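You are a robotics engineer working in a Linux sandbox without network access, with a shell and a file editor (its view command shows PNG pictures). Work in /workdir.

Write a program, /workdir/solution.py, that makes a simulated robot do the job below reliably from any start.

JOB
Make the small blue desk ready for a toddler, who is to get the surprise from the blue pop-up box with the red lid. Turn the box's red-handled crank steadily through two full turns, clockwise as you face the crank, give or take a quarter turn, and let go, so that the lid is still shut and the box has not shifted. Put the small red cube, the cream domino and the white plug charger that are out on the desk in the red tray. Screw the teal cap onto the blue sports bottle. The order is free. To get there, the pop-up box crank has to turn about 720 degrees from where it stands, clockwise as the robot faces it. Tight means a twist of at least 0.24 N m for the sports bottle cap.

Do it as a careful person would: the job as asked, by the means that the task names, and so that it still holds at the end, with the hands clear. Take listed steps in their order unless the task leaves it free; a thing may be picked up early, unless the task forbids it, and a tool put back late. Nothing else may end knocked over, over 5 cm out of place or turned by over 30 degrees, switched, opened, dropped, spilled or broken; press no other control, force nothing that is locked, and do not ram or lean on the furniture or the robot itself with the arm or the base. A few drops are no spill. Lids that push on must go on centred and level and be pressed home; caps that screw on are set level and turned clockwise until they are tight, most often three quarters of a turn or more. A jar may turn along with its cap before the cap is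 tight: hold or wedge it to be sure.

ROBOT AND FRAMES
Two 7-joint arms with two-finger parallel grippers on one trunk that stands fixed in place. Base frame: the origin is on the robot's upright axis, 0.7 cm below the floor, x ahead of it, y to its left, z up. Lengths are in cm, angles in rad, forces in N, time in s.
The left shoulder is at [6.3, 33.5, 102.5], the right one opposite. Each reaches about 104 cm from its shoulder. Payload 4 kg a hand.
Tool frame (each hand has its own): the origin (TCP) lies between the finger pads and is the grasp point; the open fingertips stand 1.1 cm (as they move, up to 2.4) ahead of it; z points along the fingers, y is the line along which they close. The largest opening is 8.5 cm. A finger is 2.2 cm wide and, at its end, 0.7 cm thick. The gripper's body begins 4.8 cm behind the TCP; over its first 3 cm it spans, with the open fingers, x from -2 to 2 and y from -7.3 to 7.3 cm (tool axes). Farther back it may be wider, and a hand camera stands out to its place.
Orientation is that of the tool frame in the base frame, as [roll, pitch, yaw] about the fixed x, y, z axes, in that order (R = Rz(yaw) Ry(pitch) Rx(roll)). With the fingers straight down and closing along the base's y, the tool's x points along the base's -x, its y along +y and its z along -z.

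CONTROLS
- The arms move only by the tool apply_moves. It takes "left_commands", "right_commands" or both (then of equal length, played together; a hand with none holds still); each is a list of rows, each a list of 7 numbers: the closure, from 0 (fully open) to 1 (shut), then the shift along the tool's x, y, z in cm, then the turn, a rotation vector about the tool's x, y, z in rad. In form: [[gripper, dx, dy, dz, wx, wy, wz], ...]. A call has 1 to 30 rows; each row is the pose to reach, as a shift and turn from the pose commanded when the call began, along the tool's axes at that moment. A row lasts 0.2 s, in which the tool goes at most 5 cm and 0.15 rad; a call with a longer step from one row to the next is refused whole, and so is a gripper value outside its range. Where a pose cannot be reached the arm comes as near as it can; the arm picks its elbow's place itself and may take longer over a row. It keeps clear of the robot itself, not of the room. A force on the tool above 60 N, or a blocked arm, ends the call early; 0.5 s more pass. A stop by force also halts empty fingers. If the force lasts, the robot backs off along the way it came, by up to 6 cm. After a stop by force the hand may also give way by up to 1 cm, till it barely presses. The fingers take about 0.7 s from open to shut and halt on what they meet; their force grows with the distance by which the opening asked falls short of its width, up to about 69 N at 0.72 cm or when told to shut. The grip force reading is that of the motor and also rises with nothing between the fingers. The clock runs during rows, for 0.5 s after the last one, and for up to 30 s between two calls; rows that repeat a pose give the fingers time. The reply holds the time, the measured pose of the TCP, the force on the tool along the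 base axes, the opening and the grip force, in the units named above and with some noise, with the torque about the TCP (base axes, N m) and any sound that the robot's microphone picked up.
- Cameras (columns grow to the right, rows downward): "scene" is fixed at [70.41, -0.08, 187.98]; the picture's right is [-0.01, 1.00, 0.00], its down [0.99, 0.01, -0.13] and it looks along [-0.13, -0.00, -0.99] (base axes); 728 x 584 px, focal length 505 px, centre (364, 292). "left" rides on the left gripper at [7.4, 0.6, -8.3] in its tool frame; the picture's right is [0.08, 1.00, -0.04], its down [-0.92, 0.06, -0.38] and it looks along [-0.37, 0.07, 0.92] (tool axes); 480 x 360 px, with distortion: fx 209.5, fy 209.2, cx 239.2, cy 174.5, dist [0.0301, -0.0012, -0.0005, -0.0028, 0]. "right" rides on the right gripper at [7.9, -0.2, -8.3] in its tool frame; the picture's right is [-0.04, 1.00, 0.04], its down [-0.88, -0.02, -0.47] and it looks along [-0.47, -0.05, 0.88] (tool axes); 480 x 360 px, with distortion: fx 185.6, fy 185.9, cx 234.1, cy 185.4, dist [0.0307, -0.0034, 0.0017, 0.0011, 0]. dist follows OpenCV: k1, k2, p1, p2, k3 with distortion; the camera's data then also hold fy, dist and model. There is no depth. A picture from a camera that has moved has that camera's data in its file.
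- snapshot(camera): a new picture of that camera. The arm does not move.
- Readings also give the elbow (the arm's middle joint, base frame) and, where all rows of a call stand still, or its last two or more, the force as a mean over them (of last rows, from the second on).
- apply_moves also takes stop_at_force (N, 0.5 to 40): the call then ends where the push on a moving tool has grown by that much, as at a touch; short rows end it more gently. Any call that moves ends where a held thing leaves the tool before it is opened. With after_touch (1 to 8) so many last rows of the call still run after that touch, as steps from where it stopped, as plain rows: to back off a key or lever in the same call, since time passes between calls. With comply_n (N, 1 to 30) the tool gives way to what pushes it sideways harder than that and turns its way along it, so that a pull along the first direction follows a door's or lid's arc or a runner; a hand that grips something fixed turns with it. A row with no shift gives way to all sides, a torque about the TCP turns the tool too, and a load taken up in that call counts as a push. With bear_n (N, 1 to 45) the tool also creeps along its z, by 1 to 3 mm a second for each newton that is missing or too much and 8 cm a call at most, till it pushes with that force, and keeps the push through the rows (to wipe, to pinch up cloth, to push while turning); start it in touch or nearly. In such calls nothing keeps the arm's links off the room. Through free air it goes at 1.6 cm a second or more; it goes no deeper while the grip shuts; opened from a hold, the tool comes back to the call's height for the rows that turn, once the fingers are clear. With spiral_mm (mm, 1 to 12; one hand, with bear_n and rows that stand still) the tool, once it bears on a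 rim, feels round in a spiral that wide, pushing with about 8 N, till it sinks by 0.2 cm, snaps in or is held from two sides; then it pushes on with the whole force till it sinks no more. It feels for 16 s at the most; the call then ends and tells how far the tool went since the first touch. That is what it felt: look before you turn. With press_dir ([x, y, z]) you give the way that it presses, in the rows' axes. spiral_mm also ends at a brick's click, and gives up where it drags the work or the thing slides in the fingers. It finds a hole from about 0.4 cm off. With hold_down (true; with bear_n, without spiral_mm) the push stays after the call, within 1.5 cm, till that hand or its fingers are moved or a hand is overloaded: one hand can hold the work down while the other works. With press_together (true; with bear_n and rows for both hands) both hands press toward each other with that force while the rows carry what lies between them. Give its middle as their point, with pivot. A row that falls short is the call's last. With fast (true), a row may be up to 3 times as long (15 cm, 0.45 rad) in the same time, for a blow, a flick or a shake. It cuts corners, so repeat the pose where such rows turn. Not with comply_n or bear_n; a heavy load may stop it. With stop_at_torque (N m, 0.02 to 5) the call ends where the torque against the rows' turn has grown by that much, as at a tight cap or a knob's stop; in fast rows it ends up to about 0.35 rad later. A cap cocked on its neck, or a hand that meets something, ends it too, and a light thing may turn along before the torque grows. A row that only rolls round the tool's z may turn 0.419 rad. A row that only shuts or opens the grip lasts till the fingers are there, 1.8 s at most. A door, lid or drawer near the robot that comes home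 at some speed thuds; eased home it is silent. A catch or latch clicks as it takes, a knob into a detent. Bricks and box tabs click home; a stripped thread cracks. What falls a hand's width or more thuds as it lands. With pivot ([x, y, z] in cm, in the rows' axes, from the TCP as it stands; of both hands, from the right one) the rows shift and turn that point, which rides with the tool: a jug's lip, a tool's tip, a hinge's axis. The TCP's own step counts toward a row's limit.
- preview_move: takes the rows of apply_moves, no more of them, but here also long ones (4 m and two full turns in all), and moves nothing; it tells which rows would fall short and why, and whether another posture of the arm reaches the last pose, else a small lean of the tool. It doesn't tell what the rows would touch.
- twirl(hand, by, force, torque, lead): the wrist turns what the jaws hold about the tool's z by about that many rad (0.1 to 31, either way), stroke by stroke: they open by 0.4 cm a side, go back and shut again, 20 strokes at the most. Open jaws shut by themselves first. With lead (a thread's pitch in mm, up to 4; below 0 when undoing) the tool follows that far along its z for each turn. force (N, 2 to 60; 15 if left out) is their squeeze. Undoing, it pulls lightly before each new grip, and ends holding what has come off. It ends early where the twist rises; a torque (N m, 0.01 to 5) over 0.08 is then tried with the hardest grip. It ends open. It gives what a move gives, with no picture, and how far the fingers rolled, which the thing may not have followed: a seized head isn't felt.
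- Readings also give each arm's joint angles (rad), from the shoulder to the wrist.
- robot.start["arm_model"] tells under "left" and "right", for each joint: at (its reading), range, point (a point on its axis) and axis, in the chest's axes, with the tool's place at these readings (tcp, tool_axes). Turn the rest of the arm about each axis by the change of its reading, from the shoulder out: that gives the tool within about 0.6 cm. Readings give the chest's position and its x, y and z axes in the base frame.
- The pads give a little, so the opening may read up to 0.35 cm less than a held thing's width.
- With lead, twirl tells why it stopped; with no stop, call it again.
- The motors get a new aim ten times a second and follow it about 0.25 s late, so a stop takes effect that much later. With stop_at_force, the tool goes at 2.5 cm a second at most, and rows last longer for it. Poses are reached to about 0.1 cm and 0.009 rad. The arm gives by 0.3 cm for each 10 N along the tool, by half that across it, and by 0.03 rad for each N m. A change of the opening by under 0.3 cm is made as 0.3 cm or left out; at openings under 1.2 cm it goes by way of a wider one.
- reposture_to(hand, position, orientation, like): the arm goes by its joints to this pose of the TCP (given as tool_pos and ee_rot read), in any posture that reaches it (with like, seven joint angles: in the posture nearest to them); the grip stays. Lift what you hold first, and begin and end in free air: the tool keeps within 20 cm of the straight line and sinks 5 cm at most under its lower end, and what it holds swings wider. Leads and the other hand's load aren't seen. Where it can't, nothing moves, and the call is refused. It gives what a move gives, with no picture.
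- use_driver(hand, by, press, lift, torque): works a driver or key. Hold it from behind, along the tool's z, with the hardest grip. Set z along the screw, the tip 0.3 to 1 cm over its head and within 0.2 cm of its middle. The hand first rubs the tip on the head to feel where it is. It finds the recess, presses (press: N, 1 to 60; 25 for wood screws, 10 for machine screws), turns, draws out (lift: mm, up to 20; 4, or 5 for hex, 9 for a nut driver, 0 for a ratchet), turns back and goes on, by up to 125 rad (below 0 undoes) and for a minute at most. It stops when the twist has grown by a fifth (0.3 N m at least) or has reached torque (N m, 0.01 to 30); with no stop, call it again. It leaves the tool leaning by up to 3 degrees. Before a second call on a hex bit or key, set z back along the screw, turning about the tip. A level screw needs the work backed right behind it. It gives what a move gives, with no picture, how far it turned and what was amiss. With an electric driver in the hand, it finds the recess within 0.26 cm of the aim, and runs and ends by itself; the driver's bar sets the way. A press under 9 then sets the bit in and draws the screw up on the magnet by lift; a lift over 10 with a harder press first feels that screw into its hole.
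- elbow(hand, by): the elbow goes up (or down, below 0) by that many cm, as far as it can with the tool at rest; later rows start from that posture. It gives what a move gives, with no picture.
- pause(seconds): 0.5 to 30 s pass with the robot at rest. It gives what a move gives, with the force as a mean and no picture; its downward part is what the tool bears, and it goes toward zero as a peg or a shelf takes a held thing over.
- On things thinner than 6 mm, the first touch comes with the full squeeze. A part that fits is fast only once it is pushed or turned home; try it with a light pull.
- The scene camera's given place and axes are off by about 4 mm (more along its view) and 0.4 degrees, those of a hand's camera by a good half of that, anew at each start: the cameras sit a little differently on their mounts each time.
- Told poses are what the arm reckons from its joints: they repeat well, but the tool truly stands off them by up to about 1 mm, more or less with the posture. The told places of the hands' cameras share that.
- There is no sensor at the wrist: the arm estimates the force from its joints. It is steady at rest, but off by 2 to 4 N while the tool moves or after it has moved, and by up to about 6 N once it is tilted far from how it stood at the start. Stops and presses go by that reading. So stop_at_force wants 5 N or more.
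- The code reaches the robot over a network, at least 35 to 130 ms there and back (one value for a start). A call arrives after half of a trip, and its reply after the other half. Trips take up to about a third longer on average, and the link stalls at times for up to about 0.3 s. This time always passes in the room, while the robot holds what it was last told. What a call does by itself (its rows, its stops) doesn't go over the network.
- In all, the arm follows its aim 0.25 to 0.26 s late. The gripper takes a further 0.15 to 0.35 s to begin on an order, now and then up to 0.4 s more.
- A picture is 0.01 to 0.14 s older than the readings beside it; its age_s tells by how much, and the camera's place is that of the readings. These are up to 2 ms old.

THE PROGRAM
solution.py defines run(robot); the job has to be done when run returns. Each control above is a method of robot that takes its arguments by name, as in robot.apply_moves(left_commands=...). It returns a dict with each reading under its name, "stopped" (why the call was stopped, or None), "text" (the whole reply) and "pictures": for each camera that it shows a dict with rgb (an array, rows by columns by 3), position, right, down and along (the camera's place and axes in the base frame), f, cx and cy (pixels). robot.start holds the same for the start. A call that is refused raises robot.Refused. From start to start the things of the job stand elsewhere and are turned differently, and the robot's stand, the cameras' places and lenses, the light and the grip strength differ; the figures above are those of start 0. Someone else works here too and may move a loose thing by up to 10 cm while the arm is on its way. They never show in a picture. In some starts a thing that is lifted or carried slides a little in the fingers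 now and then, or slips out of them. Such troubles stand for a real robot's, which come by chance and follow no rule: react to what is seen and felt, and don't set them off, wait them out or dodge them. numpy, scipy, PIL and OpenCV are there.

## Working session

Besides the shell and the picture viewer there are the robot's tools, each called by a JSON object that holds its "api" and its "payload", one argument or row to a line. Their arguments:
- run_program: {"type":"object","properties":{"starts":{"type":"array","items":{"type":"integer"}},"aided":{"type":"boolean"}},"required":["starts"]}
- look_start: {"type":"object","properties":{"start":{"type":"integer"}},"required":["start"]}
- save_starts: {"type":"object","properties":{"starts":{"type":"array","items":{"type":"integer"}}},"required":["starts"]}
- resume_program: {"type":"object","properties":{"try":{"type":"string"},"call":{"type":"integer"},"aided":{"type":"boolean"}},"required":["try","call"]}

Start 0 reads:
clock: 0.0
left_tool_pos: [32.18, 19.6, 119.09]
left_ee_rot: [-3.14, 0.002, -3.14]
left_wrist_force: [0.0, 0.0, 0.0]
left_ft_torque: [0.0, 0.0, 0.0]
left_gripper_width: 8.53
left_grasp_force: 0.0
left_joint angles: [0.525, -0.04, 0.052, 1.435, 0.002, 1.744, 2.669]
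left_elbow: [4.79, 34.32, 144.51]
right_tool_pos: [36.71, -8.25, 115.03]
right_ee_rot: [3.14, 0.0, -3.14]
right_wrist_force: [0.0, 0.0, 0.0]
right_ft_torque: [0.0, 0.0, 0.0]
right_gripper_width: 8.53
right_grasp_force: 0.1
right_joint angles: [0.588, 0.197, -0.112, 1.306, 0.021, 1.641, 2.445]
right_elbow: [13.1, -28.9, 143.79]
chest position: [-0.01, -0.01, 102.48]
chest axes: [[1.0, 0.0003, 0.0], [-0.0003, 1.0, 0.0], [0.0, 0.0, 1.0]]
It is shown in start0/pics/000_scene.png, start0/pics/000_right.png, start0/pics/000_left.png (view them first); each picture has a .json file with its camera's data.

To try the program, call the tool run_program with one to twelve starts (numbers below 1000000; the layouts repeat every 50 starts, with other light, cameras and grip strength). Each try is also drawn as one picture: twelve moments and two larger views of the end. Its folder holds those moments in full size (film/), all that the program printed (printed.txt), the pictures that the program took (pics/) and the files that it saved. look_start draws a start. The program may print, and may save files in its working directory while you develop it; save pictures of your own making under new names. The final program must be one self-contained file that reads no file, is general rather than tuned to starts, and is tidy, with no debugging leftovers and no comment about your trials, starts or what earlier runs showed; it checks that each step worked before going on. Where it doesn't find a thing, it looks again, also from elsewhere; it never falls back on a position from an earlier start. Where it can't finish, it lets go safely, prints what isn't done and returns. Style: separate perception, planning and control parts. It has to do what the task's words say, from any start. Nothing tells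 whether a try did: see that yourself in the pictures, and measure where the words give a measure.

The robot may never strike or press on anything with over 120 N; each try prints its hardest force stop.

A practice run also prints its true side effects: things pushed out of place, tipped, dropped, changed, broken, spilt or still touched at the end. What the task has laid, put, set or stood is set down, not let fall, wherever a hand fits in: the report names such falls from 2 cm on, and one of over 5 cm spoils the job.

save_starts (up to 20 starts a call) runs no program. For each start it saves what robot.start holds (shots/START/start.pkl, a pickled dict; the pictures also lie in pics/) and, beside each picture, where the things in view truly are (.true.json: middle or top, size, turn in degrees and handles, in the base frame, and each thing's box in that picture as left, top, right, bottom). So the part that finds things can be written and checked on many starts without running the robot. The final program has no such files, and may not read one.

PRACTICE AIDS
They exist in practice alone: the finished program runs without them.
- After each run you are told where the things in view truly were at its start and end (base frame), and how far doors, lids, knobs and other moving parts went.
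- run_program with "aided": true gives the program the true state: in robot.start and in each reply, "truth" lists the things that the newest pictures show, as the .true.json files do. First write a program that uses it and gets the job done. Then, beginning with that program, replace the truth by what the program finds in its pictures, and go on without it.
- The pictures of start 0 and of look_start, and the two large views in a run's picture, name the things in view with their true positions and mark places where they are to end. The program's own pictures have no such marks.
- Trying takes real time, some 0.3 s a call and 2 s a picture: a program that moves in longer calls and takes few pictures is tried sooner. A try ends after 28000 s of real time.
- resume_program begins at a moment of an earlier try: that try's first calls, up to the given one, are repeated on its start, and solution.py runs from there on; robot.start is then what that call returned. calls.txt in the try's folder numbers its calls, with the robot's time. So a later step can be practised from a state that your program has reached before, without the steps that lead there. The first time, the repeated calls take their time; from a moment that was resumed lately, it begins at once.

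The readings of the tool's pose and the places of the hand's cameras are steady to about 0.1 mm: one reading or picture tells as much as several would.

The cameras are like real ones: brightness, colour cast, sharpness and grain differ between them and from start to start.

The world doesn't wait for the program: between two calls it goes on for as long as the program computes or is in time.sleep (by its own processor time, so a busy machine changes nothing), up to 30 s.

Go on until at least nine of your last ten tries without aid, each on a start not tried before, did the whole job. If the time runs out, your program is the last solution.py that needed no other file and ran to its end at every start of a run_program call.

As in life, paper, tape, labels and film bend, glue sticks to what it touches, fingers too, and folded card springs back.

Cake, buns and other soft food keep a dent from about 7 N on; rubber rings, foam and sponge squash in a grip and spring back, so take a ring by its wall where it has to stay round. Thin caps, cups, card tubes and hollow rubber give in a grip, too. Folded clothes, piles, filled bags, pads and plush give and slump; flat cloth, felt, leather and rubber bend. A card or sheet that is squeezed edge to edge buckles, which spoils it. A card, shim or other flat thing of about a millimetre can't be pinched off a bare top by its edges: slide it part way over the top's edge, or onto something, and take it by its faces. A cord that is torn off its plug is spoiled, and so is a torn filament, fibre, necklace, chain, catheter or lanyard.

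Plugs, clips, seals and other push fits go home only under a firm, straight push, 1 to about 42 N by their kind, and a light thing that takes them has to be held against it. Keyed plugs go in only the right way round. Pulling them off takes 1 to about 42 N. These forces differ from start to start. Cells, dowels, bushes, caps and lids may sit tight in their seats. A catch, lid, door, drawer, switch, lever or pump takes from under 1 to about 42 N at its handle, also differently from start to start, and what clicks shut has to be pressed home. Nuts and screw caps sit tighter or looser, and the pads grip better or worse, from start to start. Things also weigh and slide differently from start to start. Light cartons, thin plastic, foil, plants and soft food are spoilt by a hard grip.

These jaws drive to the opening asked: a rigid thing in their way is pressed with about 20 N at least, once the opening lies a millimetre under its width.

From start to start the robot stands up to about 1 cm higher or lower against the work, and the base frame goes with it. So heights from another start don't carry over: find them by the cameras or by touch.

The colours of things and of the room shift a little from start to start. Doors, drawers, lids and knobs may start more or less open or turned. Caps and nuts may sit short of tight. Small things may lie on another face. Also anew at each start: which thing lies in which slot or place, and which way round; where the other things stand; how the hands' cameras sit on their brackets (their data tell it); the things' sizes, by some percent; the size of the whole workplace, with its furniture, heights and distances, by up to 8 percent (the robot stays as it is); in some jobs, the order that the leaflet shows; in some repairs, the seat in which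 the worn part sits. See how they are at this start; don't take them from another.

```bash
cd /workdir; ls -laR . | head -50; cat start0/pics/*.json; nproc; free -g; python3 -c "import cv2, scipy, numpy; print(cv2.__version__, scipy.__version__, numpy.__version__)"; pip list 2>/dev/null
```

```text
.:
total 16
drwxr-xr-x  4 agent agent 4096 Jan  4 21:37 .
drwxr-xr-x 22 root  root  4096 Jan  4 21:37 ..
drwxr-xr-x  2 agent agent 4096 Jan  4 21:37 pics
drwxr-xr-x  3 agent agent 4096 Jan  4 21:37 start0

./pics:
total 8
drwxr-xr-x 2 agent agent 4096 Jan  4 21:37 .
drwxr-xr-x 4 agent agent 4096 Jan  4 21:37 ..

./start0:
total 12
drwxr-xr-x 3 agent agent 4096 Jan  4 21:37 .
drwxr-xr-x 4 agent agent 4096 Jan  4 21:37 ..
drwxr-xr-x 2 agent agent 4096 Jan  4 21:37 pics

./start0/pics:
total 1080
drwxr-xr-x 2 agent agent   4096 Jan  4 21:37 .
drwxr-xr-x 3 agent agent   4096 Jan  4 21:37 ..
-rw-r--r-- 1 agent agent    275 Jan  1  1970 000_left.json
-rw-r--r-- 1 agent agent 279319 Jan  1  1970 000_left.png
-rw-r--r-- 1 agent agent    276 Jan  1  1970 000_right.json
-rw-r--r-- 1 agent agent 234329 Jan  1  1970 000_right.png
-rw-r--r-- 1 agent agent    194 Jan  1  1970 000_scene.json
-rw-r--r-- 1 agent agent 564644 Jan  1  1970 000_scene.png
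{"position": [24.79, 20.09, 127.27], "right": [-0.0836, 0.9957, 0.0392], "down": [0.9225, 0.0624, 0.3808], "along": [0.3766, 0.0679, -0.9238], "f": 209.5, "cx": 239.2, "cy": 174.5, "fy": 209.2, "dist": [0.0301, -0.0012, -0.0005, -0.0028, 0], "model": "radial", "age_s": 0.03}{"position": [28.99, -8.39, 123.23], "right": [0.0361, 0.9988, -0.0342], "down": [0.8821, -0.0157, 0.4709], "along": [0.4697, -0.0471, -0.8816], "f": 185.6, "cx": 234.1, "cy": 185.4, "fy": 185.9, "dist": [0.0307, -0.0034, 0.0017, 0.0011, 0], "model": "radial", "age_s": 0.028}{"position": [70.41, -0.08, 187.98], "right": [-0.013, 0.9999, 0.0], "down": [0.9919, 0.0129, -0.1266], "along": [-0.1266, -0.0016, -0.992], "f": 505.0, "cx": 364.0, "cy": 292.0, "age_s": 0.042}2
               total        used        free      shared  buff/cache   available
Mem:               3           0           3           0           0           3
Swap:              0           0           0
4.12.0 1.16.1 2.3.5
```

View /workdir/start0/pics/000_scene.png

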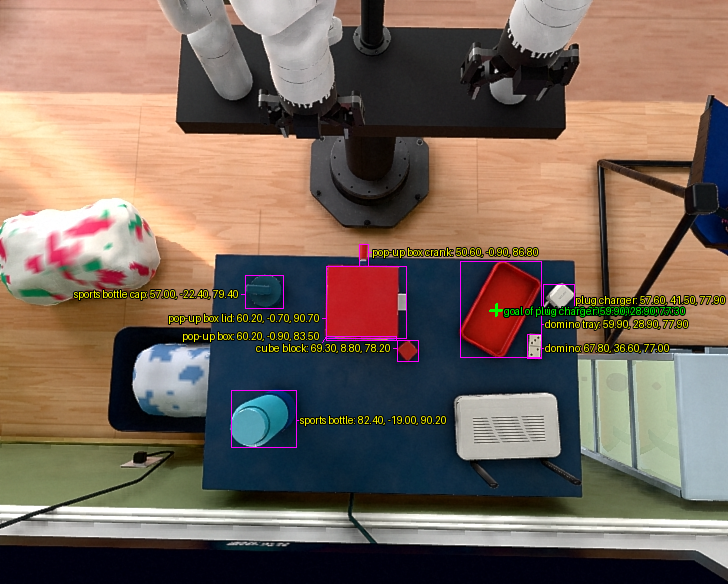

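View /workdir/start0/pics/000_right.png

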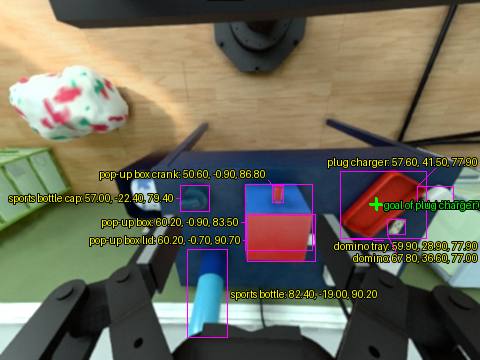

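View /workdir/start0/pics/000_left.png

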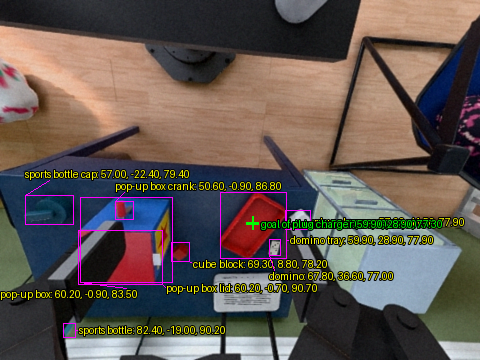

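{"api": "save_starts", "payload": {
  "starts": [0,1,2,3,4,5,6,7,8,9,10,11,12,13,14,15,16,17,18,19]
}}

```text
shots/0: start.pkl, pics/000_scene.true.json, pics/000_right.true.json, pics/000_left.true.json
shots/1: start.pkl, pics/000_scene.true.json, pics/000_right.true.json, pics/000_left.true.json
shots/2: start.pkl, pics/000_scene.true.json, pics/000_right.true.json, pics/000_left.true.json
shots/3: start.pkl, pics/000_scene.true.json, pics/000_right.true.json, pics/000_left.true.json
shots/4: start.pkl, pics/000_scene.true.json, pics/000_right.true.json, pics/000_left.true.json
shots/5: start.pkl, pics/000_scene.true.json, pics/000_right.true.json, pics/000_left.true.json
shots/6: start.pkl, pics/000_scene.true.json, pics/000_right.true.json, pics/000_left.true.json
shots/7: start.pkl, pics/000_scene.true.json, pics/000_right.true.json, pics/000_left.true.json
shots/8: start.pkl, pics/000_scene.true.json, pics/000_right.true.json, pics/000_left.true.json
shots/9: start.pkl, pics/000_scene.true.json, pics/000_right.true.json, pics/000_left.true.json
shots/10: start.pkl, pics/000_scene.true.json, pics/000_right.true.json, pics/000_left.true.json
shots/11: start.pkl, pics/000_scene.true.json, pics/000_right.true.json, pics/000_left.true.json
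shots/12: start.pkl, pics/000_scene.true.json, pics/000_right.true.json, pics/000_left.true.json
shots/13: start.pkl, pics/000_scene.true.json, pics/000_right.true.json, pics/000_left.true.json
shots/14: start.pkl, pics/000_scene.true.json, pics/000_right.true.json, pics/000_left.true.json
shots/15: start.pkl, pics/000_scene.true.json, pics/000_right.true.json, pics/000_left.true.json
shots/16: start.pkl, pics/000_scene.true.json, pics/000_right.true.json, pics/000_left.true.json
shots/17: start.pkl, pics/000_scene.true.json, pics/000_right.true.json, pics/000_left.true.json
shots/18: start.pkl, pics/000_scene.true.json, pics/000_right.true.json, pics/000_left.true.json
shots/19: start.pkl, pics/000_scene.true.json, pics/000_right.true.json, pics/000_left.true.json
```

```bash
cd /workdir; ls -R shots/0; cat shots/0/pics/000_scene.true.json; python3 -c "
import pickle
d=pickle.load(open('shots/0/start.pkl','rb'))
for k,v in d.items():
    if k=='pictures':
        for c,p in v.items(): print(c,{a:(b if a!='rgb' else b.shape) for a,b in p.items()})
    else: print(k,repr(v))
"
```

```text
shots/0:
pics
start.pkl

shots/0/pics:
000_left.json
000_left.png
000_left.true.json
000_right.json
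000_right.png
000_right.true.json
000_scene.json
000_scene.png
000_scene.true.json
{"time_s": 0.0, "things": [{"name": "pop-up box crank", "centre": [50.6, -0.9, 86.8], "handles": [[49.8, -0.9, 87.7]], "moves": "turns", "axis": [1.0, 0.0, 0.0], "pivot": [53.3, -0.9, 84.0], "now": 0.0, "shut_open": [0.0, 360.0], "box": [359, 244, 368, 266]}, {"name": "cube block", "centre": [69.3, 8.8, 78.2], "size": [3.2, 3.2, 3.2], "yaw": -135.0, "tilt": 0, "foot_top_z": [76.6, 79.8], "box": [397, 340, 418, 361]}, {"name": "domino tray", "centre": [59.9, 28.9, 77.9], "size": [19.1, 10.6, 2.7], "yaw": -28.0, "tilt": 0, "foot_top_z": [76.6, 79.2], "box": [460, 261, 541, 357]}, {"name": "domino", "centre": [67.8, 36.6, 77.0], "size": [5.1, 2.5, 0.8], "yaw": 175.0, "tilt": 0, "foot_top_z": [76.6, 77.4], "box": [527, 334, 541, 358]}, {"name": "domino tray", "top": [59.9, 28.9, 77.0], "size": [18.3, 9.8], "yaw": -28.0}, {"name": "plug charger", "centre": [57.6, 41.5, 77.9], "size": [6.6, 3.8, 2.5], "yaw": -42.0, "tilt": 0, "foot_top_z": [76.6, 79.1], "box": [543, 284, 574, 314]}, {"name": "sports bottle", "centre": [82.4, -19.0, 90.2], "size": [8.5, 8.5, 27.3], "yaw": -172.0, "tilt": 0, "foot_top_z": [76.6, 103.8], "box": [231, 390, 296, 447]}, {"name": "pop-up box lid", "centre": [60.2, -0.7, 90.7], "handles": [[60.2, 6.9, 90.8]], "moves": "turns", "axis": [1.0, 0.0, 0.0], "pivot": [60.2, -8.0, 90.7], "now": 0.5, "shut_open": [0.0, 115.0], "box": [326, 266, 406, 338]}, {"name": "pop-up box", "centre": [60.2, -0.9, 83.5], "size": [13.8, 13.8, 13.8], "yaw": 180.0, "tilt": 0, "foot_top_z": [76.6, 90.4], "box": [326, 336, 396, 340]}, {"name": "sports bottle cap", "centre": [57.0, -22.4, 79.4], "size": [7.6, 7.0, 5.7], "yaw": -90.0, "tilt": 0, "foot_top_z": [76.6, 82.3], "box": [245, 275, 283, 308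]}]}stopped None
text 'clock: 0.0\nleft_tool_pos: [32.18, 19.6, 119.09]\nleft_ee_rot: [-3.14, 0.002, -3.14]\nleft_wrist_force: [0.0, 0.0, 0.0]\nleft_ft_torque: [0.0, 0.0, 0.0]\nleft_gripper_width: 8.53\nleft_grasp_force: 0.0\nleft_joint angles: [0.525, -0.04, 0.052, 1.435, 0.002, 1.744, 2.669]\nleft_elbow: [4.79, 34.32, 144.51]\nright_tool_pos: [36.71, -8.25, 115.03]\nright_ee_rot: [3.14, 0.0, -3.14]\nright_wrist_force: [0.0, 0.0, 0.0]\nright_ft_torque: [0.0, 0.0, 0.0]\nright_gripper_width: 8.53\nright_grasp_force: 0.1\nright_joint angles: [0.588, 0.197, -0.112, 1.306, 0.021, 1.641, 2.445]\nright_elbow: [13.1, -28.9, 143.79]\nchest position: [-0.01, -0.01, 102.48]\nchest axes: [[1.0, 0.0003, 0.0], [-0.0003, 1.0, 0.0], [0.0, 0.0, 1.0]]'
clock 0.0
left_tool_pos [32.18, 19.6, 119.09]
left_ee_rot [-3.14, 0.002, -3.14]
left_wrist_force [0.0, 0.0, 0.0]
left_ft_torque [0.0, 0.0, 0.0]
left_gripper_width 8.53
left_grasp_force 0.0
left_joint angles [0.525, -0.04, 0.052, 1.435, 0.002, 1.744, 2.669]
left_elbow [4.79, 34.32, 144.51]
right_tool_pos [36.71, -8.25, 115.03]
right_ee_rot [3.14, 0.0, -3.14]
right_wrist_force [0.0, 0.0, 0.0]
right_ft_torque [0.0, 0.0, 0.0]
right_gripper_width 8.53
right_grasp_force 0.1
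right_joint angles [0.588, 0.197, -0.112, 1.306, 0.021, 1.641, 2.445]
right_elbow [13.1, -28.9, 143.79]
chest position [-0.01, -0.01, 102.48]
chest axes [[1.0, 0.0003, 0.0], [-0.0003, 1.0, 0.0], [0.0, 0.0, 1.0]]
scene {'position': array([ 7.0410e+01, -8.0000e-02,  1.8798e+02]), 'right': array([-0.013 ,  0.9999,  0.    ]), 'down': array([ 0.9919,  0.0129, -0.1266]), 'along': array([-0.1266, -0.0016, -0.992 ]), 'f': 505.0, 'cx': 364.0, 'cy': 292.0, 'age_s': 0.042, 'rgb': (584, 728, 3)}
right {'position': array([ 28.99,  -8.39, 123.23]), 'right': array([ 0.0361,  0.9988, -0.0342]), 'down': array([ 0.8821, -0.0157,  0.4709]), 'along': array([ 0.4697, -0.0471, -0.8816]), 'f': 185.6, 'cx': 234.1, 'cy': 185.4, 'fy': 185.9, 'dist': array([ 0.0307, -0.0034,  0.0017,  0.0011,  0.    ]), 'model': 'radial', 'age_s': 0.028, 'rgb': (360, 480, 3)}
left {'position': array([ 24.79,  20.09, 127.27]), 'right': array([-0.0836,  0.9957,  0.0392]), 'down': array([0.9225, 0.0624, 0.3808]), 'along': array([ 0.3766,  0.0679, -0.9238]), 'f': 209.5, 'cx': 239.2, 'cy': 174.5, 'fy': 209.2, 'dist': array([ 0.0301, -0.0012, -0.0005, -0.0028,  0.    ]), 'model': 'radial', 'age_s': 0.03, 'rgb': (360, 480, 3)}
arm_model {'left': {'at': [0.52517, -0.04014, 0.05288, 1.43466, 0.00192, 1.74428, 2.66826], 'range': [[-3.05433, 3.05433], [-2.19911, 2.19911], [-3.05433, 3.05433], [0.03491, 2.53073], [-3.05433, 3.05433], [-2.04204, 2.04204], [-3.05433, 3.05433]], 'point': [[6.0, 33.0, -12.84], [6.27, 33.47, 0.0], [5.86, 34.44, 21.02], [4.84, 34.3, 42.04], [22.82, 24.4, 45.7], [32.1, 19.64, 47.56], [32.13, 19.6, 30.81]], 'axis': [[0.0, 0.0, -1.0], [0.5014, 0.8652, 0.0], [-0.0348, 0.0201, 0.9992], [0.455, 0.8905, -0.0021], [0.8768, -0.4476, 0.1754], [0.4547, 0.8906, -0.0003], [0.0024, -0.0015, -1.0]], 'slides': [False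, False, False, False, False, False, False], 'tcp': [32.17, 19.58, 16.61], 'tool_axes': [[-1.0, -0.0012, -0.0024], [-0.0012, 1.0, -0.0015], [0.0024, -0.0015, -1.0]]}, 'right': {'at': [0.58835, 0.19635, -0.11205, 1.30498, 0.02164, 1.64026, 2.4459], 'range': [[-3.05433, 3.05433], [-2.19911, 2.19911], [-3.05433, 3.05433], [0.03491, 2.53073], [-3.05433, 3.05433], [-2.04204, 2.04204], [-3.05433, 3.05433]], 'point': [[6.0, -33.0, -12.84], [6.3, -33.45, 0.0], [10.07, -31.7, 20.63], [13.07, -28.93, 41.28], [28.61, -15.1, 42.77], [36.7, -8.31, 43.51], [36.7, -8.28, 26.77]], 'axis': [[0.0, 0.0, 1.0], [-0.555, 0.8318, 0.0], [-0.1623, -0.1083, -0.9808], [-0.6428, 0.7658, 0.0218], [-0.765, -0.6401, -0.0706], [-0.6417, 0.7669, 0.0003], [-0.0007, -0.0009, 1.0]], 'slides': [False, False, False, False, False, False, False], 'tcp': [36.71, -8.27, 12.56], 'tool_axes': [[-1.0, -0.0011, -0.0007], [-0.0011, 1.0, 0.0009], [0.0007, 0.0009, -1.0]]}}
```

```bash
cd /workdir; mkdir -p v; python3 -c "
import cv2,numpy as np
for g in range(2):
    ims=[]
    for s in range(g*10,g*10+10):
        im=cv2.imread(f'shots/{s}/pics/000_scene.png')[190:540,130:630].copy()
        cv2.putText(im,str(s),(5,25),0,0.9,(0,255,255),2); ims.append(im)
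    ims+= [ims[0]*0]*2
    cv2.imwrite(f'v/m{g}.png',np.vstack([np.hstack(ims[i:i+3]) for i in range(0,12,3)]))
"
```

```text
(no output)
```

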